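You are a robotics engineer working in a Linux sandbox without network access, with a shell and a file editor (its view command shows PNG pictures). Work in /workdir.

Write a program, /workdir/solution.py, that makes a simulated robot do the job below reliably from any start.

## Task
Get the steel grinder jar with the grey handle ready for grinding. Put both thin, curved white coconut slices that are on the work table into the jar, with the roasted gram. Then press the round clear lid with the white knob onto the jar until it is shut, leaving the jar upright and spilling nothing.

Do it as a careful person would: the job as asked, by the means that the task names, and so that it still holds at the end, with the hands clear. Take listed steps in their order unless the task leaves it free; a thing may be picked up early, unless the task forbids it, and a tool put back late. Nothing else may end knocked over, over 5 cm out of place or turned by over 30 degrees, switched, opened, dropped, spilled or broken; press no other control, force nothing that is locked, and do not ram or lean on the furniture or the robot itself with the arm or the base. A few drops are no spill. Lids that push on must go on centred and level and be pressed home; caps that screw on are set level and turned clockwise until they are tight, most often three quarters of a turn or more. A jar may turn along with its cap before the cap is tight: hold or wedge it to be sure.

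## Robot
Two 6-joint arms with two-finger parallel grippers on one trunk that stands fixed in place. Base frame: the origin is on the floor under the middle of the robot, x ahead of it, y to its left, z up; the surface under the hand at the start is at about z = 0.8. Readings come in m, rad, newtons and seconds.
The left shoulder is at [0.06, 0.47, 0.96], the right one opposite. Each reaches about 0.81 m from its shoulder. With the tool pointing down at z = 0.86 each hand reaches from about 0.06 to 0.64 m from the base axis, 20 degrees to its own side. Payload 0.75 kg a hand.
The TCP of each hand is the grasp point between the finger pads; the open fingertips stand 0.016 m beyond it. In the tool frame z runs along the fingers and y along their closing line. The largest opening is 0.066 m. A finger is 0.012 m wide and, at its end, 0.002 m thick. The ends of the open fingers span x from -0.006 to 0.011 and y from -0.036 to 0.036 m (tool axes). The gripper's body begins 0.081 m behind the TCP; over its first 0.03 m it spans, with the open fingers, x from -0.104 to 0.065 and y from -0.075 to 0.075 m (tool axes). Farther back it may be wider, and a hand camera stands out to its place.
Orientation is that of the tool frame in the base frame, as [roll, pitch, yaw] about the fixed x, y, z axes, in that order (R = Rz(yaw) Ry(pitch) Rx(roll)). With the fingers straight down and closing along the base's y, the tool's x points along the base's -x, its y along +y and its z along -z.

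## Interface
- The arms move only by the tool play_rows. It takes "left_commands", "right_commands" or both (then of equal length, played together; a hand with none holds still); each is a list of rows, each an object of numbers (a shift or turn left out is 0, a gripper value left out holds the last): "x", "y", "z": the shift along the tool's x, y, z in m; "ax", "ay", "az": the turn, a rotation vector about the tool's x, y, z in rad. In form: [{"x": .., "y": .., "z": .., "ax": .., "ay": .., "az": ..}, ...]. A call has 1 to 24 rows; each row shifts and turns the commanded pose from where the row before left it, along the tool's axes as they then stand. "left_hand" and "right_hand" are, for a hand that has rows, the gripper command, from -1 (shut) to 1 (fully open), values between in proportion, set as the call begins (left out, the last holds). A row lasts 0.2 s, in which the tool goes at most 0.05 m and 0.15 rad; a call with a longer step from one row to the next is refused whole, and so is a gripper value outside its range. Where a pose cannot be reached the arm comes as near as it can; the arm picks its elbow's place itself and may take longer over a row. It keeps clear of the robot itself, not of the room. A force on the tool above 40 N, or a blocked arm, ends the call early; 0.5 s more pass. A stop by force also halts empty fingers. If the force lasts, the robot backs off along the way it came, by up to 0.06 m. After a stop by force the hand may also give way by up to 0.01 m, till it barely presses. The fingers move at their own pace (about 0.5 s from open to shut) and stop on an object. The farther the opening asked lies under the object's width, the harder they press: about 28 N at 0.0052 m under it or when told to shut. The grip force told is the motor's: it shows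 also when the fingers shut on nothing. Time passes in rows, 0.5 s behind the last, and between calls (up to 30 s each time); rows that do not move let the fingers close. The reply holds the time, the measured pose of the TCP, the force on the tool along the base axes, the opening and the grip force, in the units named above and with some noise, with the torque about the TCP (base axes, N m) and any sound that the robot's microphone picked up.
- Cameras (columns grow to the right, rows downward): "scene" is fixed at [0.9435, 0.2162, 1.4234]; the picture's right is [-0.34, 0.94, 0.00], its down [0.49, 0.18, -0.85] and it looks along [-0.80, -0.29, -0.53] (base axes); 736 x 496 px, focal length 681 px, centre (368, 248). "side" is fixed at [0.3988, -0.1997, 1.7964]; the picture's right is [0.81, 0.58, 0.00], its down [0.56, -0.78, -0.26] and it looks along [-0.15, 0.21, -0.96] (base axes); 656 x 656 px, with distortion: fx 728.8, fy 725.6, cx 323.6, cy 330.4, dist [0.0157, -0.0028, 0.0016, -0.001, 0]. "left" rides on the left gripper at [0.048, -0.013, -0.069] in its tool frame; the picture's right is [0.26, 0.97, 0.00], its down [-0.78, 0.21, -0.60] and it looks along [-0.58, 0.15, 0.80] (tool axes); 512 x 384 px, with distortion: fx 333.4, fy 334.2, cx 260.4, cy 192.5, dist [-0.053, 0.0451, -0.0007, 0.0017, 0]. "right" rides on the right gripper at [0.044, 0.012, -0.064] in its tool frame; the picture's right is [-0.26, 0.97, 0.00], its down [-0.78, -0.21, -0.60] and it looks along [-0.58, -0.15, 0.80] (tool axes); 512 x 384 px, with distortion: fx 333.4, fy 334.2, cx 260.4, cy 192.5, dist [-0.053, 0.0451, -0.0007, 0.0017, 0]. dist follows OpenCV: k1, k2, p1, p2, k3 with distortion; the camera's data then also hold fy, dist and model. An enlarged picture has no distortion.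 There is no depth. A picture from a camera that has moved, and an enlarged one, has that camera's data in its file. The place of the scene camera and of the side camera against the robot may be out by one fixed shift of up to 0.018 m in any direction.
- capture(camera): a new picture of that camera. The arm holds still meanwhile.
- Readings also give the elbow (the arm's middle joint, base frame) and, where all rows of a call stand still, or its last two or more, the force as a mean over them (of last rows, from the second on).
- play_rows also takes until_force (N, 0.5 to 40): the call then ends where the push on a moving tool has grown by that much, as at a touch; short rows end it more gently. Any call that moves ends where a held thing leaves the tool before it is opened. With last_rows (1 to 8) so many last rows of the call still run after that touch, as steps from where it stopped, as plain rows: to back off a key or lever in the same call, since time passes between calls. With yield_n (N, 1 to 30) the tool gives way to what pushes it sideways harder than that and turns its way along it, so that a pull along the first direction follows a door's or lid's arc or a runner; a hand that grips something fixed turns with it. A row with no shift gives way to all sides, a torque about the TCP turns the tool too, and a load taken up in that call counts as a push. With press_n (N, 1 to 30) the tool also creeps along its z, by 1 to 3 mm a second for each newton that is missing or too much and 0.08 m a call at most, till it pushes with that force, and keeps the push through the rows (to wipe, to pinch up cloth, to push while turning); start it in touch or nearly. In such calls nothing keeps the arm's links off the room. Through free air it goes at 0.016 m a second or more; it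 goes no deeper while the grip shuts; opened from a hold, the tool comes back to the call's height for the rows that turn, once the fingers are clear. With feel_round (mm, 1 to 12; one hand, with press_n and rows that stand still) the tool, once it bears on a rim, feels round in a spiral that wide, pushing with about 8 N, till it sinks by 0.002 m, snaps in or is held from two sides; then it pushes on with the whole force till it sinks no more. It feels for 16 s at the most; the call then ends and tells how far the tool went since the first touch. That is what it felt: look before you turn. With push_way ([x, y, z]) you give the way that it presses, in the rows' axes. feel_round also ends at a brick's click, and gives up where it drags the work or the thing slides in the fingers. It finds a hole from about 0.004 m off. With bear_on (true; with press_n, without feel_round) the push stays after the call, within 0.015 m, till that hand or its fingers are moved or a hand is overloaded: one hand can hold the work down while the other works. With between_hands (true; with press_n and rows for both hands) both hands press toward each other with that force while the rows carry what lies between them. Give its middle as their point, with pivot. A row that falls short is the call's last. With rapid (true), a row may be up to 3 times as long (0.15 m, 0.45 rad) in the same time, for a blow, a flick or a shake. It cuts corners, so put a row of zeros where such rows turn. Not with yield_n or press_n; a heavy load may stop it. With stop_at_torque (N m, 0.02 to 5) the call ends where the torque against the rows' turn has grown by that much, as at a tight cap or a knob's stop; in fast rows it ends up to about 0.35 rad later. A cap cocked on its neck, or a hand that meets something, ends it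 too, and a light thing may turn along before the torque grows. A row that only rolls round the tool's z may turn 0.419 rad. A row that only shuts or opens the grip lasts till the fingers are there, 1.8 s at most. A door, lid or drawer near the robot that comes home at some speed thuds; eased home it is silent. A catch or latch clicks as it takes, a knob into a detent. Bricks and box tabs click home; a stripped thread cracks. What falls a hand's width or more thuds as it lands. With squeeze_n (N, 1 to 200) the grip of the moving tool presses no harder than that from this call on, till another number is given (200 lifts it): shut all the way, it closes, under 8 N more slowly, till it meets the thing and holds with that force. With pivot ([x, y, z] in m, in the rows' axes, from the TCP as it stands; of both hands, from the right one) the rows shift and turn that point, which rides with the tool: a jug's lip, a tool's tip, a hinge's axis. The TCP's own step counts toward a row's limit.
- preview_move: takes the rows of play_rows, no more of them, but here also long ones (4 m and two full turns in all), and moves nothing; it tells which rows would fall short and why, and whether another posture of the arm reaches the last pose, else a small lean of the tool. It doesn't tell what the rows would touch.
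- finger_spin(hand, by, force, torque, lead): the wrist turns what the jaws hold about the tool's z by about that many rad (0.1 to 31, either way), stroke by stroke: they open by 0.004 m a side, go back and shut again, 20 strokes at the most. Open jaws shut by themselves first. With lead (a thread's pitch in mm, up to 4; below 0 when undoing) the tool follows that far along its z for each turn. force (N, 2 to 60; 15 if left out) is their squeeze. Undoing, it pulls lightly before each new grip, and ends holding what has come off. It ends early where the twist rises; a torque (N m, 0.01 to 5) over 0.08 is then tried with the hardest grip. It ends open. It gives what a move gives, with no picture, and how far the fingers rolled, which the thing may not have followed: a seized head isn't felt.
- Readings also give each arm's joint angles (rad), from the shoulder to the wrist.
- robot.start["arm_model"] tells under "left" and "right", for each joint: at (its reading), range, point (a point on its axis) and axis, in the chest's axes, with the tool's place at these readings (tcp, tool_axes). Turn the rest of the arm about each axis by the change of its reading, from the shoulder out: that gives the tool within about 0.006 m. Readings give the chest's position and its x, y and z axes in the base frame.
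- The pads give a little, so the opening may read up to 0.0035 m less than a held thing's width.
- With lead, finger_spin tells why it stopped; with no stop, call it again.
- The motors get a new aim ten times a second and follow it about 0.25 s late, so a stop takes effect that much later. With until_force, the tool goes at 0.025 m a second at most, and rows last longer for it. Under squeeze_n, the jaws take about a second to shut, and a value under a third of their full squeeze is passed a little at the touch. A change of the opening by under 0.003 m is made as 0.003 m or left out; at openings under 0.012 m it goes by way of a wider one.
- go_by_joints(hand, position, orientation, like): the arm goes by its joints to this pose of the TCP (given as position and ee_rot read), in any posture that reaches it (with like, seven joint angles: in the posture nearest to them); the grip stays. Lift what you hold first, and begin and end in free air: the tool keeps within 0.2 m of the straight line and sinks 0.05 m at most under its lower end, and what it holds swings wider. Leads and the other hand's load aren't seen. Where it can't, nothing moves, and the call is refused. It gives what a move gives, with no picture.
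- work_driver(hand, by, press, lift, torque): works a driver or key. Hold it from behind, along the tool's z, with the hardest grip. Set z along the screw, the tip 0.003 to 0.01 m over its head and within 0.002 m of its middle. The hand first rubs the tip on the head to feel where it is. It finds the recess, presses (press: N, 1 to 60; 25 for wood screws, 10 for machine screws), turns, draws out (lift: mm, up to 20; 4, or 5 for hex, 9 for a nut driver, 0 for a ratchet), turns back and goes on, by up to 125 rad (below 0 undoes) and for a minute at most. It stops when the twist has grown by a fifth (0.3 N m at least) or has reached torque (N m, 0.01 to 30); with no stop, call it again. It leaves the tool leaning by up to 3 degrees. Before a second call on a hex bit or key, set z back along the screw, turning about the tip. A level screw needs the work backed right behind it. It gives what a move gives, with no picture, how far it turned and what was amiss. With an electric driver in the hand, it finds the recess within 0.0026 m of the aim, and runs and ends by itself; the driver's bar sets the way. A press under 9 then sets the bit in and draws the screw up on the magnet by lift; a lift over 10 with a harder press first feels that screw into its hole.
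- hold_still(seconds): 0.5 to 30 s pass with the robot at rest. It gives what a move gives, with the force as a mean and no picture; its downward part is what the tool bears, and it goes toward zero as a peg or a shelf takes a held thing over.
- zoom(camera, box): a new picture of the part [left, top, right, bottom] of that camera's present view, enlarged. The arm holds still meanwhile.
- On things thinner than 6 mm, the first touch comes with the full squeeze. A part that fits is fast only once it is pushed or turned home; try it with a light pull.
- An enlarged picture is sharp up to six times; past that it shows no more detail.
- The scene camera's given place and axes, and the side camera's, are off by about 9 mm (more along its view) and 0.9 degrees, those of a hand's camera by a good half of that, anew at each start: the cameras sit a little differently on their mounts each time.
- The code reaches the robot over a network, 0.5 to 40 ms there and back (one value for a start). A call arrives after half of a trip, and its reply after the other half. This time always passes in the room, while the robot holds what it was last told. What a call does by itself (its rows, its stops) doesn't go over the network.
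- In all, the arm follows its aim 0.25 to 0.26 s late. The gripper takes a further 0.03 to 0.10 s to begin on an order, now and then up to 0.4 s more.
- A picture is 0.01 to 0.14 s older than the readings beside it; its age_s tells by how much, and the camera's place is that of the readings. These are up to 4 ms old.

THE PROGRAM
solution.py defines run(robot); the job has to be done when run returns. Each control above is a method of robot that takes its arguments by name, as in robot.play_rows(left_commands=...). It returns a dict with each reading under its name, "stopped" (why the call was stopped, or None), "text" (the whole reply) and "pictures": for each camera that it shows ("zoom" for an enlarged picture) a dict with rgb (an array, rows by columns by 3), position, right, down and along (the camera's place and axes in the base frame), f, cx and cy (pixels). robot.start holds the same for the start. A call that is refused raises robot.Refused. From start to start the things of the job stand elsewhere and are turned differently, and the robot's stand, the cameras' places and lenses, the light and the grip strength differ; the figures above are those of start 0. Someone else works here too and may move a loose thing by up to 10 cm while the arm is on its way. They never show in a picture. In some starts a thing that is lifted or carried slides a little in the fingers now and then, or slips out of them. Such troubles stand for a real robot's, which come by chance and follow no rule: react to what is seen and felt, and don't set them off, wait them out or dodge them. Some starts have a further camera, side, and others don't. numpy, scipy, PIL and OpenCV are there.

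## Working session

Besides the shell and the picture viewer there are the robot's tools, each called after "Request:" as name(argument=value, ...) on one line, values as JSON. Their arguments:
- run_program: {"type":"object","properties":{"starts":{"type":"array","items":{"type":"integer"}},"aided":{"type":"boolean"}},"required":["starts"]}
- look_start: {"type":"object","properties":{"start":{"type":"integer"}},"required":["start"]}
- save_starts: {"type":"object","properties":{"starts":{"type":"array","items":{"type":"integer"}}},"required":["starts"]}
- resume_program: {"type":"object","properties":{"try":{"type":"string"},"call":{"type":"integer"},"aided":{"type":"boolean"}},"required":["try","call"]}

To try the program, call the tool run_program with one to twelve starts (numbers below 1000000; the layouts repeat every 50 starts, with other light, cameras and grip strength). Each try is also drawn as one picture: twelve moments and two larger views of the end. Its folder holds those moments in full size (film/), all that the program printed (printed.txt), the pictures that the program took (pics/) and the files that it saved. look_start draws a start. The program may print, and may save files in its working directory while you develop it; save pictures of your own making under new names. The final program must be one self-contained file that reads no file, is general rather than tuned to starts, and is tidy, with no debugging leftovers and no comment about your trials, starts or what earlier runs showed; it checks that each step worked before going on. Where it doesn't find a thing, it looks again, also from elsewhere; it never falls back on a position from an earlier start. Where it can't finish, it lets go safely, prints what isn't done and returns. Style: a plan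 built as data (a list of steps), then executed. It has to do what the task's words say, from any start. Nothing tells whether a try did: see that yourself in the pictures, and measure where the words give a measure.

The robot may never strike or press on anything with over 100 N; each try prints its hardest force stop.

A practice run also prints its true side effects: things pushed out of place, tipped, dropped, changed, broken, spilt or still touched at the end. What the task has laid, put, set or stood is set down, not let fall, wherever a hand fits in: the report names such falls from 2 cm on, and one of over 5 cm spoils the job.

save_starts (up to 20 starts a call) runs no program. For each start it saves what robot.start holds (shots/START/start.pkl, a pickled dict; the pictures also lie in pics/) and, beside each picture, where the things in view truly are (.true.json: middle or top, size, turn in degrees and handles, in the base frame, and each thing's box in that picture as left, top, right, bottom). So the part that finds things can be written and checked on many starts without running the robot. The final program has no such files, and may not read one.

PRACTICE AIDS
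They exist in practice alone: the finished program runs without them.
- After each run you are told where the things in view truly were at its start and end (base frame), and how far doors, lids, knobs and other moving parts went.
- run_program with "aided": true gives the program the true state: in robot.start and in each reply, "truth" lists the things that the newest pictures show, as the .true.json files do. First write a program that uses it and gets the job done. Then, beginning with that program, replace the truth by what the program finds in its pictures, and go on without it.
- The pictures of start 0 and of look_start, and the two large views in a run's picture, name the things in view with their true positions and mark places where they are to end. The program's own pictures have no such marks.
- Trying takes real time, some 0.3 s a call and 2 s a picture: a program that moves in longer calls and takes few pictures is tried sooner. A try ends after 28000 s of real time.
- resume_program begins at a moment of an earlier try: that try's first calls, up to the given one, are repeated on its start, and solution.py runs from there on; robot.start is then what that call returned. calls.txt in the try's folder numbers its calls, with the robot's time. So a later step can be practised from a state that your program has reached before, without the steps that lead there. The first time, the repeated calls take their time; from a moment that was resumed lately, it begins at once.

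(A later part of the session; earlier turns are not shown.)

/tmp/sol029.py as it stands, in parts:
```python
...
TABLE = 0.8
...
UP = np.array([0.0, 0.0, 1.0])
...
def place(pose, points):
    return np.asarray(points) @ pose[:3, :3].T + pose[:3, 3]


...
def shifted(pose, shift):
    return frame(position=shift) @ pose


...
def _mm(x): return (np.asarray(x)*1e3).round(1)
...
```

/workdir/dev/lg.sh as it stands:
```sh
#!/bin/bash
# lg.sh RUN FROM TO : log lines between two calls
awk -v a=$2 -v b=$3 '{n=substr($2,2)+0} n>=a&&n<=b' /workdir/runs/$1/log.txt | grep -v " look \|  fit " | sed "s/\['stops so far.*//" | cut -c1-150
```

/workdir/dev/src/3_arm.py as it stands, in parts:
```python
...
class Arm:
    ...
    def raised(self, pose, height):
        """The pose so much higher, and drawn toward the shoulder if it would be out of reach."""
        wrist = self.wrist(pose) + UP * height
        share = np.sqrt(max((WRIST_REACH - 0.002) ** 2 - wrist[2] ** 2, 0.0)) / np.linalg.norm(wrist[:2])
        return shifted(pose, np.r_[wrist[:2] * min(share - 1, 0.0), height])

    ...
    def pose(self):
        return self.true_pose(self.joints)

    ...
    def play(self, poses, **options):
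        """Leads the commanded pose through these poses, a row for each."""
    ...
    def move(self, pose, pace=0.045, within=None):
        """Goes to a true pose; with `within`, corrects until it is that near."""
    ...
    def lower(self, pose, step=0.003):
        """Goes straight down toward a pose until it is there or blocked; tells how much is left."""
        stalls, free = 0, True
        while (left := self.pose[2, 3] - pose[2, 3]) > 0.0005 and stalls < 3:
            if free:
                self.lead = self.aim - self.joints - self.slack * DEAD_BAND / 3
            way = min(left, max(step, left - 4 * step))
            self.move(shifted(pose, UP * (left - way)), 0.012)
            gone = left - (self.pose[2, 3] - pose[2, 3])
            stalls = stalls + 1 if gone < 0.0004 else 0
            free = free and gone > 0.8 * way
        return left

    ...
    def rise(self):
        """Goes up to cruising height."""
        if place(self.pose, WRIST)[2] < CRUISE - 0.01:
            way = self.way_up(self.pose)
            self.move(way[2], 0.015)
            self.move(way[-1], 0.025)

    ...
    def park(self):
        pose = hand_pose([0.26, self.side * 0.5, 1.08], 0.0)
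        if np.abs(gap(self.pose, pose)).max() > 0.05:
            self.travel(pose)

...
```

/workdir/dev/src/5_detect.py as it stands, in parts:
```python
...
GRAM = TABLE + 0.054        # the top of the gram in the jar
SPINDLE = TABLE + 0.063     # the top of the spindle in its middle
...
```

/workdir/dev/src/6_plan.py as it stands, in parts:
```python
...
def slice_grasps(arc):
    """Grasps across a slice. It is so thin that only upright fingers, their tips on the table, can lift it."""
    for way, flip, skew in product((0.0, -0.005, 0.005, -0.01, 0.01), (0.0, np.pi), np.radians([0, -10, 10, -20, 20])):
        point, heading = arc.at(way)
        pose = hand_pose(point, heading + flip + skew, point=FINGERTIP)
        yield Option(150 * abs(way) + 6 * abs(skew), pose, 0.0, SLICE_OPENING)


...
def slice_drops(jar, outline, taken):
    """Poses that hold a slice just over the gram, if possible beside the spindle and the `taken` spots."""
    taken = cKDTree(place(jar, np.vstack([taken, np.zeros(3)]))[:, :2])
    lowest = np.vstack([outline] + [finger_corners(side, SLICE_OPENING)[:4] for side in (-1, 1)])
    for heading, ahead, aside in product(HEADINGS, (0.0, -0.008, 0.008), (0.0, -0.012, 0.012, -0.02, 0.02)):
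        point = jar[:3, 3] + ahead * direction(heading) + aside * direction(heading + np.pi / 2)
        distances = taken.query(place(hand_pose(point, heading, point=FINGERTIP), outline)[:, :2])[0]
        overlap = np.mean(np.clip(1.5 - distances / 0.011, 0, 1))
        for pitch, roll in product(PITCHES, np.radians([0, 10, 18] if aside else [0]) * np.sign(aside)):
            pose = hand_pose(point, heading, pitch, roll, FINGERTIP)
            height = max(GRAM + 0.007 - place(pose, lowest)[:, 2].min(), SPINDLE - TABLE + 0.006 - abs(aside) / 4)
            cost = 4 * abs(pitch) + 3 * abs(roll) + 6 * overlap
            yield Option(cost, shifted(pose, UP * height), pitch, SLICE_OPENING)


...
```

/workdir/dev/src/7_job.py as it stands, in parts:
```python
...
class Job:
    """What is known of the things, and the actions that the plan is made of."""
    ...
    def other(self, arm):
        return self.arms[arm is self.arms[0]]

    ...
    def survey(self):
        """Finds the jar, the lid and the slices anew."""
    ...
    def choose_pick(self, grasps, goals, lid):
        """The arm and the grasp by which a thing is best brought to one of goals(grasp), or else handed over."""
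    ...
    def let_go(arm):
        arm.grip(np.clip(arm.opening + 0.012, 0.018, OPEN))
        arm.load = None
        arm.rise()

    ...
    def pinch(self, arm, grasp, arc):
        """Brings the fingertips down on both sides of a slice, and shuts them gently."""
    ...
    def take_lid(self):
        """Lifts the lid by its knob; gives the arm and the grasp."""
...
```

View /workdir/runs/031_start5/film.png

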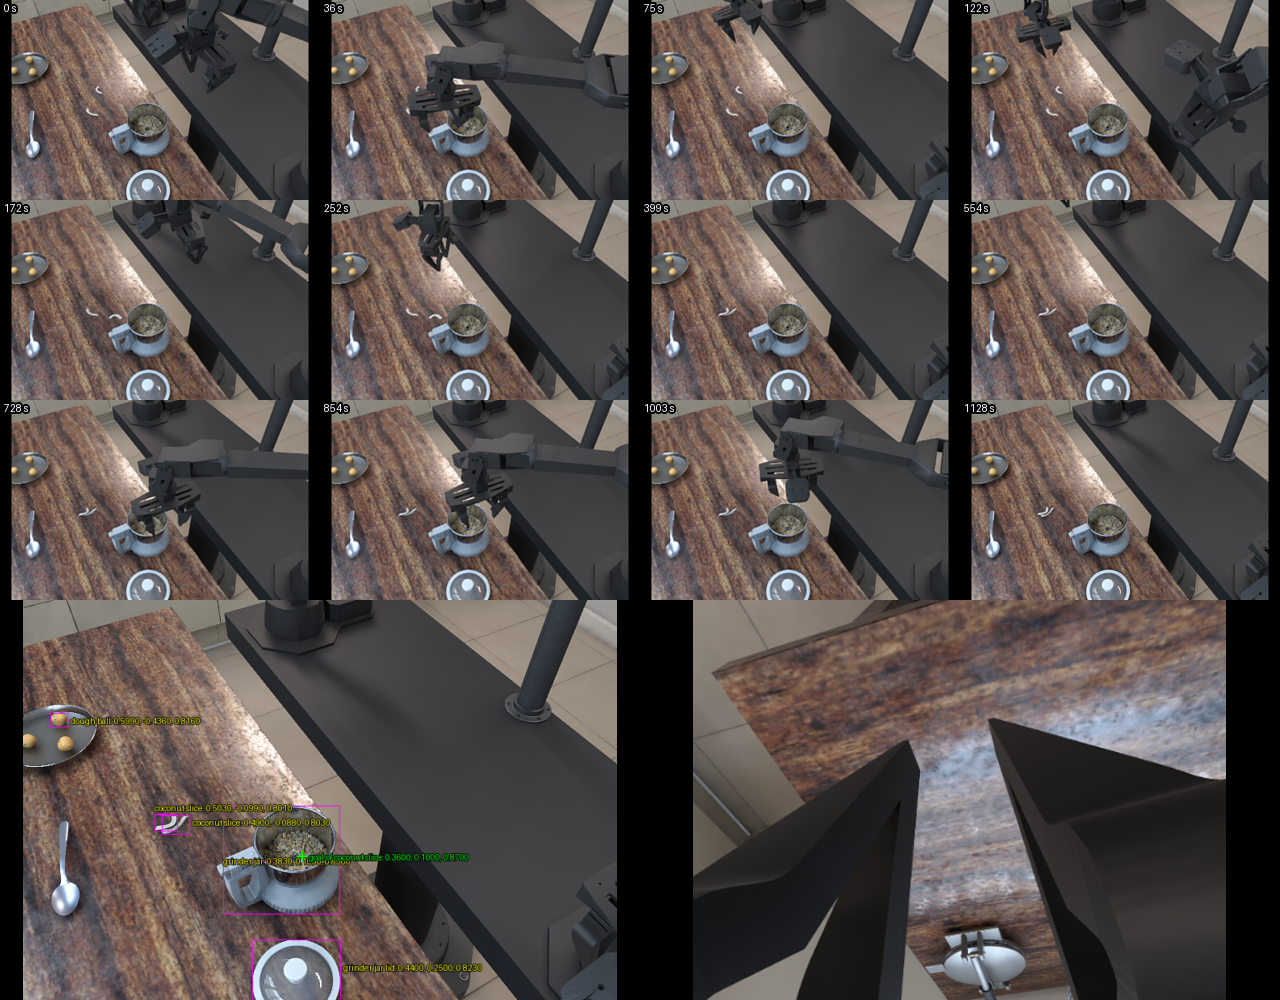

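```bash
cd /workdir && dev/lg.sh 031_start5 56 65; echo; dev/lg.sh 031_start5 124 135; echo; dev/lg.sh 031_start4 66 86 | grep -v "truth coconut slice0.052"
```

```text
 134.8 #56      r [ 428.5 -160.4  815.2] F [-11.6 -11.7   4.1] w 0.0218 g 0.1  
 135.7 #57      r [ 428.7 -160.3  815.2] F [-11.8 -13.1   6.5] w 0.022 g 0.1  
 135.7 #57 lowered [ 0.7 -0.6  1.2 -1.1  1.1 -1.1]
 136.9 #58      r [ 428.1 -160.4  815.1] F [4.8 3.9 2. ] w 0.0221 g 0.1  
 139.7 #59      r [ 428.9 -161.1  815.4] F [3.9 2.5 1.8] w 0.0085 g 8.1  
 139.7 #59       truth coconut slice0.043 [ 0.423 -0.162  0.803] 9 -81.0
 139.7 #59 shut on 0.0085 8.1
 141.2 #60      r [ 427.1 -162.4  823.2] F [ 7.4  7.7 -6.2] w 0.0085 g 8.0  
 141.2 #60       truth coconut slice0.043 [ 0.421 -0.164  0.811] 9 -81.0
 142.4 #61      r [ 427.  -162.2  827.3] F [-0.5 -0.5 -9.7] w 0.0085 g 7.3  
 142.4 #61       truth coconut slice0.043 [ 0.421 -0.164  0.815] 9 -81.0
 144.5 #62      r [ 427.9 -162.7  881.9] F [-0.7 -0.8 -8.3] w 0.0085 g 7.9  
 144.5 #62       truth coconut slice0.043 [ 0.422 -0.164  0.87 ] 9 -80.0
 146.9 #63      r [ 427.6 -163.   990.4] F [-1.3 -1.7 -9.6] w 0.0085 g 7.7  
 146.9 #63       truth coconut slice0.043 [ 0.422 -0.165  0.979] 9 -81.0
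 150.8 #64      r [ 371.3   40.2 1014.1] F [1.  3.8 0.9] w 0.0 g 5.5 stopped in row 13 (right hand): the held thing left the tool; the commanded pose 
 150.8 #64       truth coconut slice0.043 [ 0.416 -0.023  0.801] 172 -53.0
 150.8 #64 !! bring the right arm was stopped in row 13 (right hand): the held thing left the tool; the commanded pose is now the measured one
 152.3 #65      r [ 371.4   40.1 1014.1] F [-0.6  0.6 -0.3] w 0.0 g 5.6  

 295.7 #124      r [417.4 -33.8 815.8] F [-13.5 -18.7  -1.5] w 0.022 g 0.1  
 298.3 #125      r [417.9 -33.1 816.5] F [-2.6 -3.3  1.1] w 0.0086 g 13.5  
 298.3 #125       truth coconut slice0.043 [ 0.415 -0.024  0.802] 174 -53.0
 299.8 #126      r [417.7 -32.9 816.4] F [-2.8 -3.6  1.5] w 0.0216 g 0.0  
 299.8 #126       truth coconut slice0.043 [ 0.415 -0.024  0.801] 172 -53.0
 302.1 #127      r [417.7 -32.9 816.4] F [-3.2 -3.4  1.2] w 0.0085 g 16.2  
 302.1 #127       truth coconut slice0.043 [ 0.415 -0.024  0.802] 173 -53.0
 303.9 #128      r [417.7 -33.  815.8] F [ 9.8 12.7  3.8] w 0.0223 g 0.1  
 303.9 #128       truth coconut slice0.043 [ 0.415 -0.024  0.801] 172 -53.0
 306.4 #129      r [417.6 -32.4 815.5] F [ 9.4 11.5  2.7] w 0.009 g 8.0  
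 306.4 #129       truth coconut slice0.043 [ 0.415 -0.024  0.802] 174 -53.0
 306.4 #129 shut on 0.009 8.0
 308.0 #130      r [416.5 -33.8 822.8] F [ 6.1  5.3 -5.2] w 0.009 g 8.7  
 308.0 #130       truth coconut slice0.043 [ 0.413 -0.025  0.809] 173 -53.0
 309.1 #131      r [417.7 -32.2 826.9] F [20.4 27.3 -2.3] w 0.009 g 8.0  
 309.1 #131       truth coconut slice0.043 [ 0.415 -0.024  0.813] 174 -53.0
 311.2 #132      r [416.2 -33.4 879.6] F [-0.4 -0.6 -7.8] w 0.009 g 8.2  
 311.2 #132       truth coconut slice0.043 [ 0.413 -0.025  0.866] 173 -53.0
 313.6 #133      r [398.1 -56.1 991.4] F [ 1.4  2.3 -7. ] w 0.0088 g 8.1  
 313.6 #133       truth coconut slice0.043 [ 0.395 -0.047  0.978] 174 -53.0
 317.5 #134      r [ 368.3   51.7 1001.6] F [-4.1 -9.7 -5. ] w 0.0 g 1.0 stopped in row 13 (right hand): the held thing left the tool; the commanded p
 317.5 #134       truth coconut slice0.052 [ 0.485 -0.087  0.803] 32 169.0
 317.5 #134       truth coconut slice0.043 [ 0.502 -0.093  0.805] 166 -170.0
 317.5 #134 !! bring the right arm was stopped in row 13 (right hand): the held thing left the tool; the commanded pose is now the measured one
 319.0 #135      r [ 368.3   51.8 1001.8] F [-3.5 -8.4 -3.7] w 0.0 g 1.6  

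 150.8 #67 jar True [263.7  14.9]
 150.8 #67 bring 0.7s (array([-8.9,  5.5, 81.8]), 'pitch', 0, 'roll', 10, 'twist -0.6')
 153.2 #68      r [256.1  20.2 933.1] F [-0.7 -0.5  5.1] w 0.0085 g 10.3  
 153.2 #68       truth coconut slice0.043 [0.257 0.027 0.922] 16 -144.0
 155.0 #69      r [256.6  19.6 902.4] F [2.  0.6 5.3] w 0.0085 g 11.0  
 155.0 #69       truth coconut slice0.043 [0.257 0.026 0.891] 16 -144.0
 155.9 #70      r [254.3  20.6 897.4] F [2.5 3.5 6.9] w 0.0085 g 10.8  
 155.9 #70       truth coconut slice0.043 [0.255 0.027 0.886] 16 -143.0
 156.9 #71      r [254.3  20.8 893.5] F [0.5 2.2 5.7] w 0.0085 g 11.1  
 156.9 #71       truth coconut slice0.043 [0.255 0.028 0.882] 16 -143.0
 157.8 #72      r [254.4  20.4 888.1] F [1.3 4.  6.6] w 0.0085 g 10.7  
 157.8 #72       truth coconut slice0.043 [0.255 0.027 0.877] 16 -143.0
 158.7 #73      r [254.6  20.8 882.6] F [1.3 4.8 5.6] w 0.0085 g 10.4  
 158.7 #73       truth coconut slice0.043 [0.255 0.028 0.872] 16 -143.0
 160.3 #74      r [255.5  19.7 879.1] F [ 1.9  8.5 -4.8] w 0.0085 g 10.9  
 160.3 #74       truth coconut slice0.043 [0.256 0.027 0.868] 16 -144.0
 160.3 #74 lowered [ 0.8 -0.7 -2.6 -0.1  1.2 -7. ]
 160.3 #76 jar True [263.9  14.5]
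 162.2 #77      r [255.2  19.8 879.4] F [ 7.2 18.  -1. ] w 0.0204 g 0.1  
 162.2 #77       truth coconut slice0.043 [0.254 0.032 0.859] 9 -132.0
 162.2 #77       truth jar spindle [0.271 0.009 0.831] None None
 163.9 #78      r [253.9  17.2 912.1] F [-1.8 -0.5 -8.9] w 0.0206 g 0.0  
 163.9 #78       truth coconut slice0.043 [0.254 0.031 0.859] 7 -132.0
 163.9 #78       truth jar spindle [0.271 0.008 0.831] None None
 165.8 #79      r [255.3  19.5 993.5] F [-0.7 -0.6 -8.6] w 0.0206 g 0.1  
 167.6 #80      r [256.   19.1 995.3] F [ 1.8  2.7 -6.4] w 0.0659 g 0.0  
 167.6 #80       truth coconut slice0.043 [0.254 0.031 0.859] 6 -132.0
 172.0 #81      r [ 273.9    7.1 1009.2] F [ 9.  15.4 -0.8] w 0.0659 g 0.0  
 172.0 #85 jar False [266.4   9.5]
 174.4 #86      r [ 275.3    6.9 1009.1] F [ 6.9 12.7 -1.3] w 0.0659 g 0.1  
```

```bash
cd /workdir && python3 - <<'E'
import sys; sys.path.insert(0,'dev'); from sub import *
sub('6_plan.py','''            height = max(GRAM + 0.007 - place(pose, lowest)[:, 2].min(), SPINDLE - TABLE + 0.006 - abs(aside) / 4)
''','''            x, y, z = (place(pose, lowest) - jar[:3, 3]).T
            height = np.max(np.where(np.hypot(x, y) < 0.012, SPINDLE, GRAM) - TABLE + 0.007 - z)
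''')
sub('3_arm.py','pose[2, 3]) > 0.0005 and stalls < 3:','pose[2, 3]) > step / 4 and stalls < 3:')
E
cat > dev/e11.py <<'E'

def _tr(name):
    return [v for k,v in _ST['last'].items() if k.startswith(name)][0]
def _rel(arm,name):
    c,t=_tr(name); return '%s t%s w%.1f g%.0f'%(_mm(place(np.linalg.inv(arm.pose),c)).round().astype(int),t,arm.opening*1e3,arm.squeeze)
def _legs(job,arm,name,n,z):
    P=arm.pose.copy(); out=[_rel(arm,name)]
    try:
        arm.move(arm.raised(arm.pose,0.014),0.012); out.append('up14 '+_rel(arm,name))
        arm.play([arm.command]*24); out.append('wait '+_rel(arm,name))
        arm.move(arm.raised(P,z),0.02); out.append('up '+_rel(arm,name)); P=arm.pose.copy()
        arm.play([arm.command]*24); out.append('wait '+_rel(arm,name))
        for k in range(n):
            Q=P.copy()
            if k%2==0: Q[:2,3]=[0.36,arm.side*0.38]
            arm.move(Q,0.03); out.append('leg '+_rel(arm,name))
    except Trouble as e: out.append('FAIL '+str(e)[26:80])
    print(name,'#',_ST['n'],'\n   '+'\n   '.join(out)); return not out[-1].startswith('FAIL')
def _exp(robot):
    job=Job(robot); job.survey()
    for arc in sorted(job.slices,key=lambda a:-a.radius):
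        arm,g=job.choose_pick(list(slice_grasps(arc)),lambda g:(),job.lid)
        if arm is None: continue
        try: job.pinch(arm,g,arc)
        except Trouble as e: print(e); arm.rise(); continue
        job.other(arm).park(); P=arm.pose.copy()
        if _legs(job,arm,'coconut slice0.05' if arc.radius>0.027 else 'coconut slice0.04',6,0.15):
            arm.move(arm.raised(P,0.02),0.02); arm.lower(shifted(P,UP*0.002))
        job.let_go(arm)
    job.lift=lambda *a:None
    arm,g=job.take_lid(); job.other(arm).park(); P=arm.pose.copy()
    if _legs(job,arm,'grinder jar lid',8,0.14):
        arm.move(arm.raised(P,0.02),0.02); arm.lower(P)
    job.let_go(arm)
_run=_exp
E
dev/build.sh dbg e11
```

```text
(no output)
```

Request:
run_program(starts=[5,0,3,6,8,9,11,12,13,18], aided=true)

```text
start 5: the program crashed; ended at 224 s after 103 calls; force stops 1, the hardest at 40 N; side effects: coconut was dropped, not set down; coconut slice was let fall 14 cm into its place; picture: runs/032_start5/film.png
truly, at the start (base frame, m): coconut slice middle [0.478, -0.08, 0.803], turned 108.0 degrees; grinder jar middle [0.383, 0.1, 0.856], turned 180.0 degrees; coconut slice middle [0.42, -0.163, 0.803], turned -75.0 degrees; lid latch middle [0.456, 0.1, 0.904], slid to 0.0 (shut 0.0, open 0.009); jar spindle middle [0.36, 0.1, 0.831], turned to -0.0 degrees (shut 0.0, open 360.0); grinder jar lid middle [0.44, 0.25, 0.823], turned -90.0 degrees
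truly, at the end (base frame, m): coconut slice middle [0.483, -0.077, 0.803], turned 107.0 degrees; grinder jar middle [0.383, 0.1, 0.856], turned 180.0 degrees; coconut slice middle [0.342, -0.475, 0.803], turned 50.0 degrees; grinder jar lid middle [0.44, 0.25, 0.823], turned -90.0 degrees; lid latch middle [0.456, 0.1, 0.904], slid to 0.0 (shut 0.0, open 0.009); jar spindle middle [0.36, 0.1, 0.831], turned to -0.0 degrees (shut 0.0, open 360.0); steel bowl middle [0.615, 0.6, 0.828], turned -90.0 degrees; tablespoon middle [0.671, -0.095, 0.809], turned -101.0 degrees; dough ball middle [0.605, -0.36, 0.816]
truly, parts that move: lid latch slides from 0 (shut) to 9 (open) mm: 0 at the start, 0 to 0 on the way, 0 at the end; jar spindle turns from 0 (shut) to 360 (open) degrees: -0 at the start, -0 to -0 on the way, -0 at the end
the right arm was stopped in row 1 (right hand): the force on the tool passed its limit at 40 N (the readings are from after the stop); the commanded pose is now the measured one
coconut slice0.04 # 90 
   [ 4 -6 13] t10 w9.2 g5
   up14 [ 4 -7 12] t11 w9.2 g5
   wait [ 4 -7 12] t10 w9.2 g6
   up [ 4 -6 12] t11 w9.2 g5
   wait [ 4 -6 11] t10 w9.2 g5
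   leg [ 4 -6 12] t10 w9.2 g5
   FAIL in row 7 (right hand): the held thing left the tool; t
Traceback (most recent call last):
  File "solution.py", line 1516, in run
    try: _run(robot)
         ~~~~^^^^^^^
  File "solution.py", line 1551, in _exp
    arm,g=job.take_lid(); job.other(arm).park(); P=arm.pose.copy()
          ~~~~~~~~~~~~^^
  File "solution.py", line 1312, in take_lid
    lid = fit_band([self.approach(arm, grasp)], LID_RING, self.lid, 3)
                    ~~~~~~~~~~~~~^^^^^^^^^^^^
  File "solution.py", line 1144, in approach
    if open_jar_near and not self.check_jar(arm):
                             ~~~~~~~~~~~~~~^^^^^
  File "solution.py", line 1457, in g
    try: r=f(*a,**k)
           ~^^^^^^^^
  File "solution.py", line 1118, in check_jar
    raise Trouble("the jar is no longer in sight")
<run_path>.Trouble: the jar is no longer in sight

start 0: the program ran to its end; ended at 352 s after 151 calls; force stops 0; side effects: coconut was dropped, not set down; coconut slice was let fall 15 cm into its place; picture: runs/032_start0/film.png
truly, at the start (base frame, m): coconut slice middle [0.488, -0.195, 0.803], turned -31.0 degrees; grinder jar middle [0.295, 0.026, 0.856], turned 11.0 degrees; coconut slice middle [0.281, -0.123, 0.803], turned 107.0 degrees; lid latch middle [0.223, 0.012, 0.904], slid to 0.0 (shut 0.0, open 0.009); jar spindle middle [0.317, 0.03, 0.831], turned to -0.0 degrees (shut 0.0, open 360.0); grinder jar lid middle [0.39, 0.2, 0.823], turned -90.0 degrees
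truly, at the end (base frame, m): coconut slice middle [0.485, -0.196, 0.803], turned -34.0 degrees; grinder jar middle [0.295, 0.026, 0.856], turned 11.0 degrees; coconut slice middle [0.441, -0.277, 0.803], turned -13.0 degrees; grinder jar lid middle [0.389, 0.2, 0.823], turned -90.0 degrees; jar spindle middle [0.317, 0.03, 0.831], turned to -0.0 degrees (shut 0.0, open 360.0); lid latch middle [0.223, 0.012, 0.904], slid to 0.0 (shut 0.0, open 0.009); dough ball middle [0.555, -0.41, 0.816]; small steel plate middle [0.575, -0.45, 0.809], turned -90.0 degrees
truly, parts that move: lid latch slides from 0 (shut) to 9 (open) mm: 0 at the start, 0 to 0 on the way, 0 at the end; jar spindle turns from 0 (shut) to 360 (open) degrees: -0 at the start, -0 to -0 on the way, -0 at the end
coconut slice0.05 # 71 
   [ 0  2 12] t8 w5.9 g7
   up14 [ 0  3 11] t9 w5.9 g7
   wait [ 0  2 11] t8 w5.9 g6
   up [ 0  2 11] t9 w6.3 g7
   wait [-1  3 12] t8 w6.3 g7
   leg [ 0  3 10] t8 w6.3 g7
   leg [ 0  2 11] t9 w6.3 g7
   leg [ 0  3 10] t9 w5.9 g7
   leg [ 0  2 11] t15 w5.9 g6
   leg [ 0  2 10] t16 w5.9 g6
   leg [-1  2 11] t15 w5.9 g6
coconut slice0.04 # 107 
   [-1  7 13] t6 w8.5 g11
   up14 [-1  7 13] t5 w8.5 g11
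   wait [-1  7 13] t5 w8.5 g12
   up [-1  7 12] t6 w8.5 g12
   wait [ 0  8 12] t6 w8.5 g11
   FAIL in row 15 (right hand): the held thing left the tool; 
grinder jar lid # 142 
   [ 3  3 20] t0 w27.4 g28
   up14 [ 3  3 20] t0 w27.4 g28
   wait [ 3  3 20] t0 w27.4 g28
   up [ 3  4 20] t0 w27.4 g28
   wait [ 2  3 20] t0 w27.4 g29
   leg [ 3  4 18] t1 w27.4 g28
   leg [ 3  3 20] t1 w27.4 g28
   leg [ 4  3 19] t0 w27.4 g28
   leg [ 2  3 19] t1 w27.4 g28
   leg [ 3  4 18] t0 w27.4 g28
   leg [ 3  3 20] t1 w27.4 g28
   leg [ 3  4 19] t0 w27.4 g28
   leg [ 4  3 20] t1 w27.4 g28

start 3: the program ran to its end; ended at 393 s after 169 calls; force stops 0; side effects: none; picture: runs/032_start3/film.png
truly, at the start (base frame, m): coconut slice middle [0.434, -0.074, 0.803], turned -121.0 degrees; grinder jar middle [0.346, 0.043, 0.856], turned -177.0 degrees; coconut slice middle [0.372, -0.153, 0.803], turned 51.0 degrees; lid latch middle [0.419, 0.046, 0.904], slid to 0.0 (shut 0.0, open 0.009); jar spindle middle [0.323, 0.042, 0.831], turned to -0.0 degrees (shut 0.0, open 360.0); grinder jar lid middle [0.44, 0.2, 0.823], turned -90.0 degrees
truly, at the end (base frame, m): coconut slice middle [0.43, -0.074, 0.803], turned -121.0 degrees; grinder jar middle [0.346, 0.043, 0.856], turned -177.0 degrees; coconut slice middle [0.37, -0.152, 0.803], turned 50.0 degrees; grinder jar lid middle [0.44, 0.2, 0.823], turned -90.0 degrees; lid latch middle [0.419, 0.046, 0.904], slid to 0.0 (shut 0.0, open 0.009); jar spindle middle [0.323, 0.042, 0.831], turned to -0.0 degrees (shut 0.0, open 360.0); steel bowl middle [0.615, 0.55, 0.828], turned -90.0 degrees; dough ball middle [0.599, -0.487, 0.816]
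truly, parts that move: lid latch slides from 0 (shut) to 9 (open) mm: 0 at the start, 0 to 0 on the way, 0 at the end; jar spindle turns from 0 (shut) to 360 (open) degrees: -0 at the start, -0 to -0 on the way, -0 at the end; kitchen scale tare button slides from 0 (shut) to 2 (open) mm: -0 at the start, -0 to -0 on the way, -0 at the end
coconut slice0.05 # 78 
   [-6  6 10] t12 w7.0 g6
   up14 [-7  6 10] t12 w7.0 g6
   wait [-7  6 10] t13 w7.0 g6
   up [-7  6 11] t12 w7.0 g7
   wait [-6  6 10] t13 w7.0 g7
   leg [-6  2  9] t13 w7.0 g7
   leg [-6  6 11] t11 w7.0 g7
   leg [-8  2 10] t14 w6.8 g6
   leg [-6  6 11] t12 w6.8 g6
   leg [-7  2 10] t14 w6.8 g6
   leg [-6  6 11] t12 w6.8 g6
coconut slice0.04 # 120 
   [ 11 -13  12] t7 w9.0 g10
   up14 [ 11 -12  13] t8 w9.0 g10
   wait [ 11 -13  12] t8 w9.0 g10
   up [ 11 -13  12] t8 w9.0 g10
   wait [ 11 -13  12] t8 w9.0 g10
   leg [ 14 -12  12] t8 w8.8 g10
   leg [ 11 -13  13] t8 w8.8 g10
   leg [ 14 -11  12] t8 w8.8 g10
   leg [ 11 -13  13] t8 w8.8 g10
   leg [ 14 -12  12] t8 w8.8 g9
   leg [ 12 -13  12] t8 w8.8 g9
grinder jar lid # 160 
   [-7  0 21] t0 w28.0 g25
   up14 [-8  1 20] t1 w28.0 g26
   wait [-8  0 21] t0 w28.0 g25
   up [-8  1 21] t0 w28.0 g25
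   wait [-7  0 21] t0 w28.0 g25
   leg [-9  4 20] t1 w28.0 g25
   leg [-8  1 21] t1 w28.0 g26
   leg [-9  4 20] t1 w28.0 g25
   leg [-8  0 20] t1 w28.0 g25
   leg [-9  4 21] t0 w28.0 g25
   leg [-8  1 21] t1 w28.0 g25
   leg [-9  4 20] t0 w27.8 g25
   leg [-8  1 20] t1 w27.8 g25

start 6: the program ran to its end; ended at 357 s after 153 calls; force stops 0; side effects: coconut was dropped, not set down; coconut slice was let fall 15 cm into its place; picture: runs/032_start6/film.png
truly, at the start (base frame, m): coconut slice middle [0.444, -0.089, 0.803], turned -71.0 degrees; grinder jar middle [0.383, 0.05, 0.856], turned 180.0 degrees; coconut slice middle [0.284, -0.122, 0.803], turned -26.0 degrees; lid latch middle [0.456, 0.049, 0.904], slid to 0.0 (shut 0.0, open 0.009); jar spindle middle [0.36, 0.05, 0.831], turned to -0.0 degrees (shut 0.0, open 360.0); grinder jar lid middle [0.44, 0.2, 0.823], turned -90.0 degrees
truly, at the end (base frame, m): coconut slice middle [0.432, -0.228, 0.803], turned 85.0 degrees; grinder jar middle [0.383, 0.05, 0.856], turned 180.0 degrees; coconut slice middle [0.298, -0.111, 0.801], turned -46.0 degrees; lid latch middle [0.456, 0.049, 0.904], slid to 0.0 (shut 0.0, open 0.009); grinder jar lid middle [0.44, 0.198, 0.823], turned -90.0 degrees; jar spindle middle [0.36, 0.05, 0.831], turned to -0.0 degrees (shut 0.0, open 360.0); dough ball middle [0.599, -0.487, 0.816]; tablespoon middle [0.671, -0.145, 0.809], turned -101.0 degrees
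truly, parts that move: lid latch slides from 0 (shut) to 9 (open) mm: 0 at the start, 0 to 0 on the way, 0 at the end; jar spindle turns from 0 (shut) to 360 (open) degrees: -0 at the start, -0 to -0 on the way, -0 at the end
coconut slice0.05 # 67 
   [-2  7 11] t23 w7.5 g11
   up14 [-2  8 11] t23 w7.5 g11
   wait [-2  8 10] t23 w7.5 g11
   up [-2  8 10] t23 w7.5 g11
   wait [-3  8 10] t22 w7.5 g11
   FAIL in row 14 (right hand): the held thing left the tool; 
coconut slice0.04 # 101 
   [ 3 -4 10] t28 w8.2 g7
   up14 [1 1 6] t94 w2.4 g13
   wait [1 2 6] t94 w2.4 g13
   up [0 3 5] t94 w2.4 g13
   wait [0 2 5] t94 w2.4 g13
   leg [-3  3  5] t93 w2.4 g12
   leg [-1  2  6] t95 w2.4 g13
   leg [-3  3  5] t93 w2.4 g13
   leg [0 2 5] t95 w2.4 g12
   leg [-4  3  6] t93 w2.4 g13
   leg [-2  3  6] t95 w2.4 g12
grinder jar lid # 144 
   [ 2  4 21] t0 w27.9 g34
   up14 [ 2  5 21] t1 w27.9 g33
   wait [ 1  5 21] t0 w27.9 g33
   up [ 1  5 21] t0 w27.9 g33
   wait [ 1  4 20] t0 w27.9 g32
   leg [ 2  4 20] t1 w27.9 g33
   leg [ 1  5 21] t1 w27.9 g34
   leg [ 1  4 20] t1 w27.5 g33
   leg [ 1  5 20] t0 w27.5 g33
   leg [ 2  4 19] t1 w27.5 g34
   leg [ 1  4 21] t1 w27.5 g33
   leg [ 1  4 20] t1 w27.5 g33
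   leg [ 2  4 21] t0 w27.5 g32

start 8: the program ran to its end; ended at 346 s after 144 calls; force stops 0; side effects: coconut was dropped, not set down; coconut slice was let fall 11 cm into its place; picture: runs/032_start8/film.png
truly, at the start (base frame, m): coconut slice middle [0.425, -0.105, 0.803], turned -178.0 degrees; grinder jar middle [0.35, -0.005, 0.856], turned -175.0 degrees; coconut slice middle [0.513, -0.165, 0.803], turned 75.0 degrees; lid latch middle [0.423, 0.0, 0.904], slid to 0.0 (shut 0.0, open 0.009); jar spindle middle [0.327, -0.007, 0.831], turned to -0.0 degrees (shut 0.0, open 360.0); grinder jar lid middle [0.44, 0.15, 0.823], turned -90.0 degrees
truly, at the end (base frame, m): coconut slice middle [0.424, -0.104, 0.803], turned -173.0 degrees; grinder jar middle [0.35, -0.005, 0.856], turned -175.0 degrees; coconut slice middle [0.444, -0.216, 0.801], turned -147.0 degrees; lid latch middle [0.423, 0.0, 0.904], slid to 0.0 (shut 0.0, open 0.009); grinder jar lid middle [0.44, 0.15, 0.823], turned -90.0 degrees; jar spindle middle [0.327, -0.007, 0.831], turned to -0.0 degrees (shut 0.0, open 360.0); steel bowl middle [0.615, 0.5, 0.828], turned -90.0 degrees; dough ball middle [0.599, -0.537, 0.816]; dough ball middle [0.605, -0.46, 0.816]; tablespoon middle [0.671, -0.195, 0.809], turned -101.0 degrees
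truly, parts that move: lid latch slides from 0 (shut) to 9 (open) mm: 0 at the start, 0 to 0 on the way, 0 at the end; jar spindle turns from 0 (shut) to 360 (open) degrees: -0 at the start, -0 to -0 on the way, -0 at the end; pulse button slides from 0 (shut) to 4 (open) mm: -0 at the start, -0 to -0 on the way, -0 at the end; speed dial turns from 0 (shut) to 135 (open) degrees: 0 at the start, 0 to 0 on the way, 0 at the end
coconut slice0.05 # 69 
   [11 -9 12] t14 w8.0 g11
   up14 [11 -9 11] t13 w8.0 g11
   wait [ 11 -10  11] t13 w8.0 g10
   up [ 11 -10  11] t12 w8.0 g10
   wait [ 10 -10  11] t13 w8.0 g10
   leg [ 10 -10  10] t14 w8.0 g11
   leg [ 10 -10  10] t12 w8.0 g11
   leg [ 10 -10  10] t13 w8.0 g10
   leg [ 11 -10  10] t11 w8.0 g10
   leg [ 10 -10  10] t12 w8.0 g10
   leg [ 10 -10  10] t11 w8.0 g10
coconut slice0.04 # 102 
   [ 10 -10  12] t8 w8.8 g12
   up14 [ 10 -10  13] t7 w8.8 g11
   wait [ 10 -10  12] t8 w8.8 g12
   FAIL in row 12 (right hand): the held thing left the tool; 
grinder jar lid # 135 
   [ 0  1 21] t0 w28.0 g28
   up14 [ 0  1 21] t1 w28.0 g28
   wait [ 0  1 20] t0 w28.0 g28
   up [ 0  2 21] t0 w28.0 g28
   wait [-1  1 21] t1 w28.0 g28
   leg [ 0  2 19] t1 w28.0 g28
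   leg [ 0  2 20] t1 w28.0 g28
   leg [ 0  1 19] t1 w28.0 g28
   leg [-1  1 20] t1 w28.0 g28
   leg [ 0  1 20] t1 w28.0 g28
   leg [ 0  1 20] t0 w28.0 g28
   leg [-1  2 19] t1 w28.0 g28
   leg [ 0  1 20] t1 w28.0 g28

start 9: the program ran to its end; ended at 348 s after 155 calls; force stops 0; side effects: none; picture: runs/032_start9/film.png
truly, at the start (base frame, m): coconut slice middle [0.488, -0.102, 0.803], turned 47.0 degrees; grinder jar middle [0.401, 0.091, 0.856], turned 177.0 degrees; coconut slice middle [0.378, -0.19, 0.803], turned 178.0 degrees; lid latch middle [0.474, 0.086, 0.904], slid to 0.0 (shut 0.0, open 0.009); jar spindle middle [0.378, 0.092, 0.831], turned to -0.0 degrees (shut 0.0, open 360.0); grinder jar lid middle [0.44, 0.25, 0.823], turned -90.0 degrees
truly, at the end (base frame, m): coconut slice middle [0.489, -0.102, 0.803], turned 45.0 degrees; grinder jar middle [0.401, 0.091, 0.856], turned 177.0 degrees; coconut slice middle [0.379, -0.192, 0.803], turned 168.0 degrees; grinder jar lid middle [0.439, 0.25, 0.823], turned -90.0 degrees; lid latch middle [0.474, 0.086, 0.904], slid to 0.0 (shut 0.0, open 0.009); jar spindle middle [0.378, 0.092, 0.831], turned to -0.0 degrees (shut 0.0, open 360.0); steel bowl middle [0.615, 0.6, 0.828], turned -90.0 degrees
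truly, parts that move: lid latch slides from 0 (shut) to 9 (open) mm: 0 at the start, 0 to 0 on the way, 0 at the end; jar spindle turns from 0 (shut) to 360 (open) degrees: -0 at the start, -0 to -0 on the way, -0 at the end
coconut slice0.05 # 72 
   [ 1  4 13] t31 w7.2 g10
   up14 [ 2  4 12] t31 w7.2 g9
   wait [ 2  4 12] t31 w7.2 g9
   up [ 2  4 12] t31 w7.2 g9
   wait [ 2  4 12] t31 w7.2 g10
   leg [ 2  2 10] t31 w7.2 g8
   leg [ 2  4 12] t32 w7.2 g9
   leg [ 2  3 10] t31 w7.2 g10
   leg [ 2  4 12] t31 w7.2 g10
   leg [ 1  2 11] t31 w7.2 g9
   leg [ 2  4 12] t31 w7.2 g9
the fingers closed to 8 mm, with 15 N
grinder jar lid # 146 
   [ 5  2 21] t1 w28.1 g33
   up14 [ 6  0 22] t0 w28.1 g33
   wait [ 5  0 21] t0 w28.1 g33
   up [ 6  0 22] t0 w28.1 g33
   wait [ 5  0 21] t0 w28.1 g33
   leg [ 6  0 21] t1 w28.1 g32
   leg [ 6  0 22] t1 w28.1 g33
   leg [ 6  0 21] t1 w28.1 g33
   leg [ 6  0 22] t1 w28.1 g33
   leg [ 6  0 21] t1 w28.1 g33
   leg [ 6  0 21] t1 w28.1 g33
   leg [ 6  0 21] t0 w28.1 g32
   leg [ 6  0 22] t1 w28.1 g32

start 11: the program crashed; ended at 281 s after 123 calls; force stops 0; side effects: coconut broken; picture: runs/032_start11/film.png
truly, at the start (base frame, m): coconut slice middle [0.378, -0.192, 0.803], turned 108.0 degrees; grinder jar middle [0.305, 0.043, 0.856], turned -177.0 degrees; coconut slice middle [0.351, -0.085, 0.803], turned 98.0 degrees; lid latch middle [0.378, 0.046, 0.904], slid to 0.0 (shut 0.0, open 0.009); jar spindle middle [0.282, 0.042, 0.831], turned to -0.0 degrees (shut 0.0, open 360.0); grinder jar lid middle [0.39, 0.2, 0.823], turned -90.0 degrees
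truly, at the end (base frame, m): coconut slice middle [0.382, -0.191, 0.803], turned 105.0 degrees; grinder jar middle [0.305, 0.043, 0.856], turned -177.0 degrees; coconut slice middle [0.337, -0.084, 0.802], turned 71.0 degrees; grinder jar lid middle [0.39, 0.2, 0.823], turned -90.0 degrees; lid latch middle [0.378, 0.046, 0.904], slid to 0.0 (shut 0.0, open 0.009); jar spindle middle [0.282, 0.042, 0.831], turned to -0.0 degrees (shut 0.0, open 360.0); steel bowl middle [0.565, 0.55, 0.828], turned -90.0 degrees; tablespoon middle [0.621, -0.145, 0.809], turned -101.0 degrees
truly, parts that move: lid latch slides from 0 (shut) to 9 (open) mm: 0 at the start, 0 to 0 on the way, 0 at the end; jar spindle turns from 0 (shut) to 360 (open) degrees: -0 at the start, -0 to -0 on the way, -0 at the end
coconut slice0.05 # 70 
   [ 2  3 10] t12 w6.3 g9
   up14 [ 3  3 10] t13 w6.3 g8
   wait [ 3  3 10] t13 w6.3 g8
   up [4 3 9] t13 w6.3 g9
   wait [3 3 9] t12 w6.3 g8
   leg [ 4  3 10] t12 w6.3 g9
   leg [ 3  3 10] t13 w6.3 g9
   leg [4 3 9] t12 w6.3 g8
   leg [ 3  3 10] t13 w6.3 g8
   leg [4 3 9] t13 w6.3 g8
   leg [ 3  3 10] t13 w6.3 g8
coconut slice0.04 # 110 
   [ 6  6 13] t8 w6.0 g7
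   FAIL in row 5 (right hand): the held thing left the tool; t
Traceback (most recent call last):
  File "solution.py", line 1516, in run
    try: _run(robot)
         ~~~~^^^^^^^
  File "solution.py", line 1551, in _exp
    arm,g=job.take_lid(); job.other(arm).park(); P=arm.pose.copy()
          ~~~~~~~~~~~~^^
  File "solution.py", line 1312, in take_lid
    lid = fit_band([self.approach(arm, grasp)], LID_RING, self.lid, 3)
                    ~~~~~~~~~~~~~^^^^^^^^^^^^
  File "solution.py", line 1144, in approach
    if open_jar_near and not self.check_jar(arm):
                             ~~~~~~~~~~~~~~^^^^^
  File "solution.py", line 1457, in g
    try: r=f(*a,**k)
           ~^^^^^^^^
  File "solution.py", line 1118, in check_jar
    raise Trouble("the jar is no longer in sight")
<run_path>.Trouble: the jar is no longer in sight

start 12: the program ran to its end; ended at 328 s after 148 calls; force stops 0; side effects: none; picture: runs/032_start12/film.png
truly, at the start (base frame, m): coconut slice middle [0.45, -0.175, 0.803], turned 77.0 degrees; grinder jar middle [0.457, 0.073, 0.856], turned -166.0 degrees; coconut slice middle [0.33, -0.119, 0.803], turned -86.0 degrees; lid latch middle [0.528, 0.09, 0.904], slid to 0.0 (shut 0.0, open 0.009); grinder jar lid middle [0.39, 0.25, 0.823], turned -90.0 degrees; jar spindle middle [0.435, 0.068, 0.831], turned to -0.0 degrees (shut 0.0, open 360.0)
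truly, at the end (base frame, m): coconut slice middle [0.446, -0.176, 0.803], turned 87.0 degrees; grinder jar middle [0.457, 0.073, 0.856], turned -166.0 degrees; coconut slice middle [0.332, -0.119, 0.803], turned -90.0 degrees; grinder jar lid middle [0.389, 0.251, 0.823], turned -90.0 degrees; lid latch middle [0.528, 0.09, 0.904], slid to 0.0 (shut 0.0, open 0.009); jar spindle middle [0.435, 0.068, 0.831], turned to -0.0 degrees (shut 0.0, open 360.0); steel bowl middle [0.565, 0.6, 0.828], turned -90.0 degrees; small steel plate middle [0.575, -0.4, 0.809], turned -90.0 degrees
truly, parts that move: lid latch slides from 0 (shut) to 9 (open) mm: 0 at the start, 0 to 0 on the way, 0 at the end; jar spindle turns from 0 (shut) to 360 (open) degrees: -0 at the start, -0 to -0 on the way, -0 at the end; kitchen scale tare button slides from 0 (shut) to 2 (open) mm: -0 at the start, -0 to -0 on the way, -0 at the end; pulse button slides from 0 (shut) to 4 (open) mm: -0 at the start, -0 to -0 on the way, -0 at the end; speed dial turns from 0 (shut) to 135 (open) degrees: 0 at the start, 0 to 0 on the way, 0 at the end
coconut slice0.05 # 62 
   [-2  1 11] t6 w7.2 g8
   FAIL in row 5 (right hand): the held thing left the tool; t
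coconut slice0.04 # 98 
   [-3  6 12] t8 w8.9 g11
   up14 [-3  6 12] t8 w8.9 g12
   wait [-3  6 12] t8 w8.9 g11
   up [-4  5 12] t8 w8.9 g11
   wait [-3  5 12] t8 w8.7 g11
   leg [-2  4 11] t8 w8.9 g11
   leg [-4  6 11] t7 w8.7 g11
   leg [-3  4 12] t8 w8.9 g11
   leg [-3  5 12] t8 w8.7 g11
   leg [-3  4 12] t8 w8.7 g11
   leg [-3  5 12] t7 w8.7 g11
grinder jar lid # 139 
   [-1  6 20] t0 w27.8 g33
   up14 [ 0  6 20] t1 w27.8 g33
   wait [-1  6 20] t0 w27.8 g33
   up [ 0  7 21] t0 w27.8 g33
   wait [-1  6 20] t0 w27.8 g32
   leg [ 0  7 21] t0 w27.8 g33
   leg [ 0  6 21] t1 w27.8 g33
   leg [ 0  6 21] t0 w27.8 g33
   leg [ 0  6 21] t1 w27.8 g33
   leg [ 1  5 20] t0 w27.8 g33
   leg [ 0  6 20] t1 w27.8 g33
   leg [ 0  7 21] t0 w27.8 g33
   leg [ 0  7 21] t1 w27.8 g33

start 13: the program ran to its end; ended at 315 s after 139 calls; force stops 0; side effects: coconut was dropped, not set down; coconut was dropped, not set down; coconut slice was let fall 15 cm into its place; coconut slice was let fall 15 cm into its place; picture: runs/032_start13/film.png
truly, at the start (base frame, m): coconut slice middle [0.399, -0.2, 0.803], turned -19.0 degrees; grinder jar middle [0.345, 0.03, 0.856], turned 176.0 degrees; coconut slice middle [0.458, -0.082, 0.803], turned 77.0 degrees; lid latch middle [0.418, 0.025, 0.904], slid to 0.0 (shut 0.0, open 0.009); jar spindle middle [0.322, 0.032, 0.831], turned to -0.0 degrees (shut 0.0, open 360.0); grinder jar lid middle [0.39, 0.2, 0.823], turned -90.0 degrees; tablespoon middle [0.621, -0.145, 0.809], turned -101.0 degrees; dough ball middle [0.555, -0.41, 0.816]
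truly, at the end (base frame, m): coconut slice middle [0.393, -0.287, 0.803], turned -148.0 degrees; grinder jar middle [0.345, 0.03, 0.856], turned 176.0 degrees; coconut slice middle [0.516, -0.232, 0.801], turned -165.0 degrees; grinder jar lid middle [0.39, 0.199, 0.823], turned -90.0 degrees; lid latch middle [0.418, 0.025, 0.904], slid to 0.0 (shut 0.0, open 0.009); jar spindle middle [0.322, 0.032, 0.831], turned to -0.0 degrees (shut 0.0, open 360.0); dough ball middle [0.549, -0.486, 0.816]; small steel plate middle [0.575, -0.45, 0.809], turned -90.0 degrees; steel bowl middle [0.565, 0.55, 0.828], turned -90.0 degrees
truly, parts that move: lid latch slides from 0 (shut) to 9 (open) mm: 0 at the start, 0 to 0 on the way, 0 at the end; jar spindle turns from 0 (shut) to 360 (open) degrees: -0 at the start, -0 to -0 on the way, -0 at the end; kitchen scale tare button slides from 0 (shut) to 2 (open) mm: -0 at the start, -0 to -0 on the way, -0 at the end
coconut slice0.05 # 64 
   [ 0  4 13] t22 w7.5 g7
   up14 [ 0  5 13] t23 w7.5 g7
   wait [-1  5 13] t22 w7.5 g7
   up [-1  5 12] t22 w7.5 g7
   wait [ 0  5 12] t21 w7.5 g7
   FAIL in row 9 (right hand): the held thing left the tool; t
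coconut slice0.04 # 93 
   [ 3 -8 13] t8 w9.6 g7
   up14 [ 4 -7 13] t8 w9.6 g7
   wait [ 3 -8 13] t8 w9.6 g7
   up [ 3 -8 12] t8 w9.6 g7
   wait [ 4 -8 12] t8 w9.6 g7
   leg [  2 -12  12] t8 w9.3 g7
   FAIL in row 12 (right hand): the held thing left the tool; 
grinder jar lid # 130 
   [ 6  2 21] t0 w28.4 g25
   up14 [ 6  2 22] t0 w28.4 g25
   wait [ 7  2 23] t0 w28.4 g25
   up [ 6  3 22] t0 w28.4 g25
   wait [ 6  2 23] t0 w28.4 g26
   leg [ 7  1 22] t1 w28.4 g25
   leg [ 6  3 22] t0 w28.4 g25
   leg [ 8  1 22] t1 w28.4 g25
   leg [ 6  3 23] t1 w28.4 g25
   leg [ 8  1 22] t1 w28.4 g25
   leg [ 7  2 22] t1 w28.4 g25
   leg [ 7  1 22] t1 w28.4 g25
   leg [ 6  2 22] t1 w28.4 g25

start 18: the program ran to its end; ended at 356 s after 160 calls; force stops 0; side effects: coconut was dropped, not set down; coconut slice was let fall 14 cm into its place; picture: runs/032_start18/film.png
truly, at the start (base frame, m): coconut slice middle [0.344, -0.224, 0.803], turned -73.0 degrees; grinder jar middle [0.349, 0.05, 0.856], turned 178.0 degrees; coconut slice middle [0.345, -0.146, 0.803], turned 42.0 degrees; lid latch middle [0.422, 0.046, 0.904], slid to 0.0 (shut 0.0, open 0.009); jar spindle middle [0.326, 0.051, 0.831], turned to -0.0 degrees (shut 0.0, open 360.0); grinder jar lid middle [0.39, 0.2, 0.823], turned -90.0 degrees
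truly, at the end (base frame, m): coconut slice middle [0.342, -0.223, 0.803], turned -77.0 degrees; grinder jar middle [0.349, 0.05, 0.856], turned 178.0 degrees; coconut slice middle [0.346, -0.146, 0.803], turned 43.0 degrees; lid latch middle [0.422, 0.046, 0.904], slid to 0.0 (shut 0.0, open 0.009); grinder jar lid middle [0.391, 0.198, 0.823], turned -90.0 degrees; jar spindle middle [0.326, 0.051, 0.831], turned to -0.0 degrees (shut 0.0, open 360.0); dough ball middle [0.549, -0.486, 0.816]; dough ball middle [0.555, -0.41, 0.816]; steel bowl middle [0.565, 0.55, 0.828], turned -90.0 degrees; small steel plate middle [0.575, -0.45, 0.809], turned -90.0 degrees; tablespoon middle [0.621, -0.145, 0.809], turned -101.0 degrees
truly, parts that move: lid latch slides from 0 (shut) to 9 (open) mm: 0 at the start, 0 to 0 on the way, 0 at the end; jar spindle turns from 0 (shut) to 360 (open) degrees: -0 at the start, -0 to -0 on the way, -0 at the end; pulse button slides from 0 (shut) to 4 (open) mm: -0 at the start, -0 to -0 on the way, -0 at the end; speed dial turns from 0 (shut) to 135 (open) degrees: 0 at the start, 0 to 0 on the way, 0 at the end; kitchen scale tare button slides from 0 (shut) to 2 (open) mm: -0 at the start, -0 to -0 on the way, -0 at the end
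coconut slice0.05 # 72 
   [ 2  4 12] t31 w6.8 g9
   up14 [ 2  3 11] t32 w6.8 g9
   wait [ 2  3 12] t31 w6.8 g9
   up [ 3  4 12] t31 w6.8 g9
   wait [ 3  3 11] t31 w6.8 g9
   leg [ 3  4 12] t31 w6.8 g9
   leg [ 3  3 12] t35 w6.7 g9
   leg [ 3  3 12] t34 w6.7 g8
   leg [ 2  3 12] t36 w6.7 g9
   leg [ 3  3 12] t34 w6.7 g8
   leg [ 3  3 11] t35 w6.7 g8
coconut slice0.04 # 114 
   [-9  6 12] t9 w9.5 g6
   up14 [-9  7 12] t9 w9.5 g6
   wait [-8  6 12] t9 w9.5 g6
   up [-9  7 12] t9 w9.5 g6
   wait [-9  8 12] t9 w9.5 g6
   FAIL  [ 0.36  -0.38   0.963]
grinder jar lid # 151 
   [ 5 -5 21] t1 w28.3 g33
   up14 [ 6 -5 22] t1 w28.3 g32
   wait [ 5 -5 22] t0 w28.3 g32
   up [ 5 -5 22] t0 w28.3 g33
   wait [ 4 -4 22] t0 w28.3 g33
   leg [ 4 -4 20] t1 w28.1 g33
   leg [ 5 -4 22] t0 w28.1 g32
   leg [ 4 -4 21] t1 w28.1 g33
   leg [ 4 -5 22] t0 w28.1 g33
   leg [ 3 -4 21] t1 w28.1 g32
   leg [ 5 -5 22] t0 w28.1 g33
   leg [ 4 -3 21] t1 w28.1 g33
   leg [ 4 -5 22] t0 w28.1 g32
```

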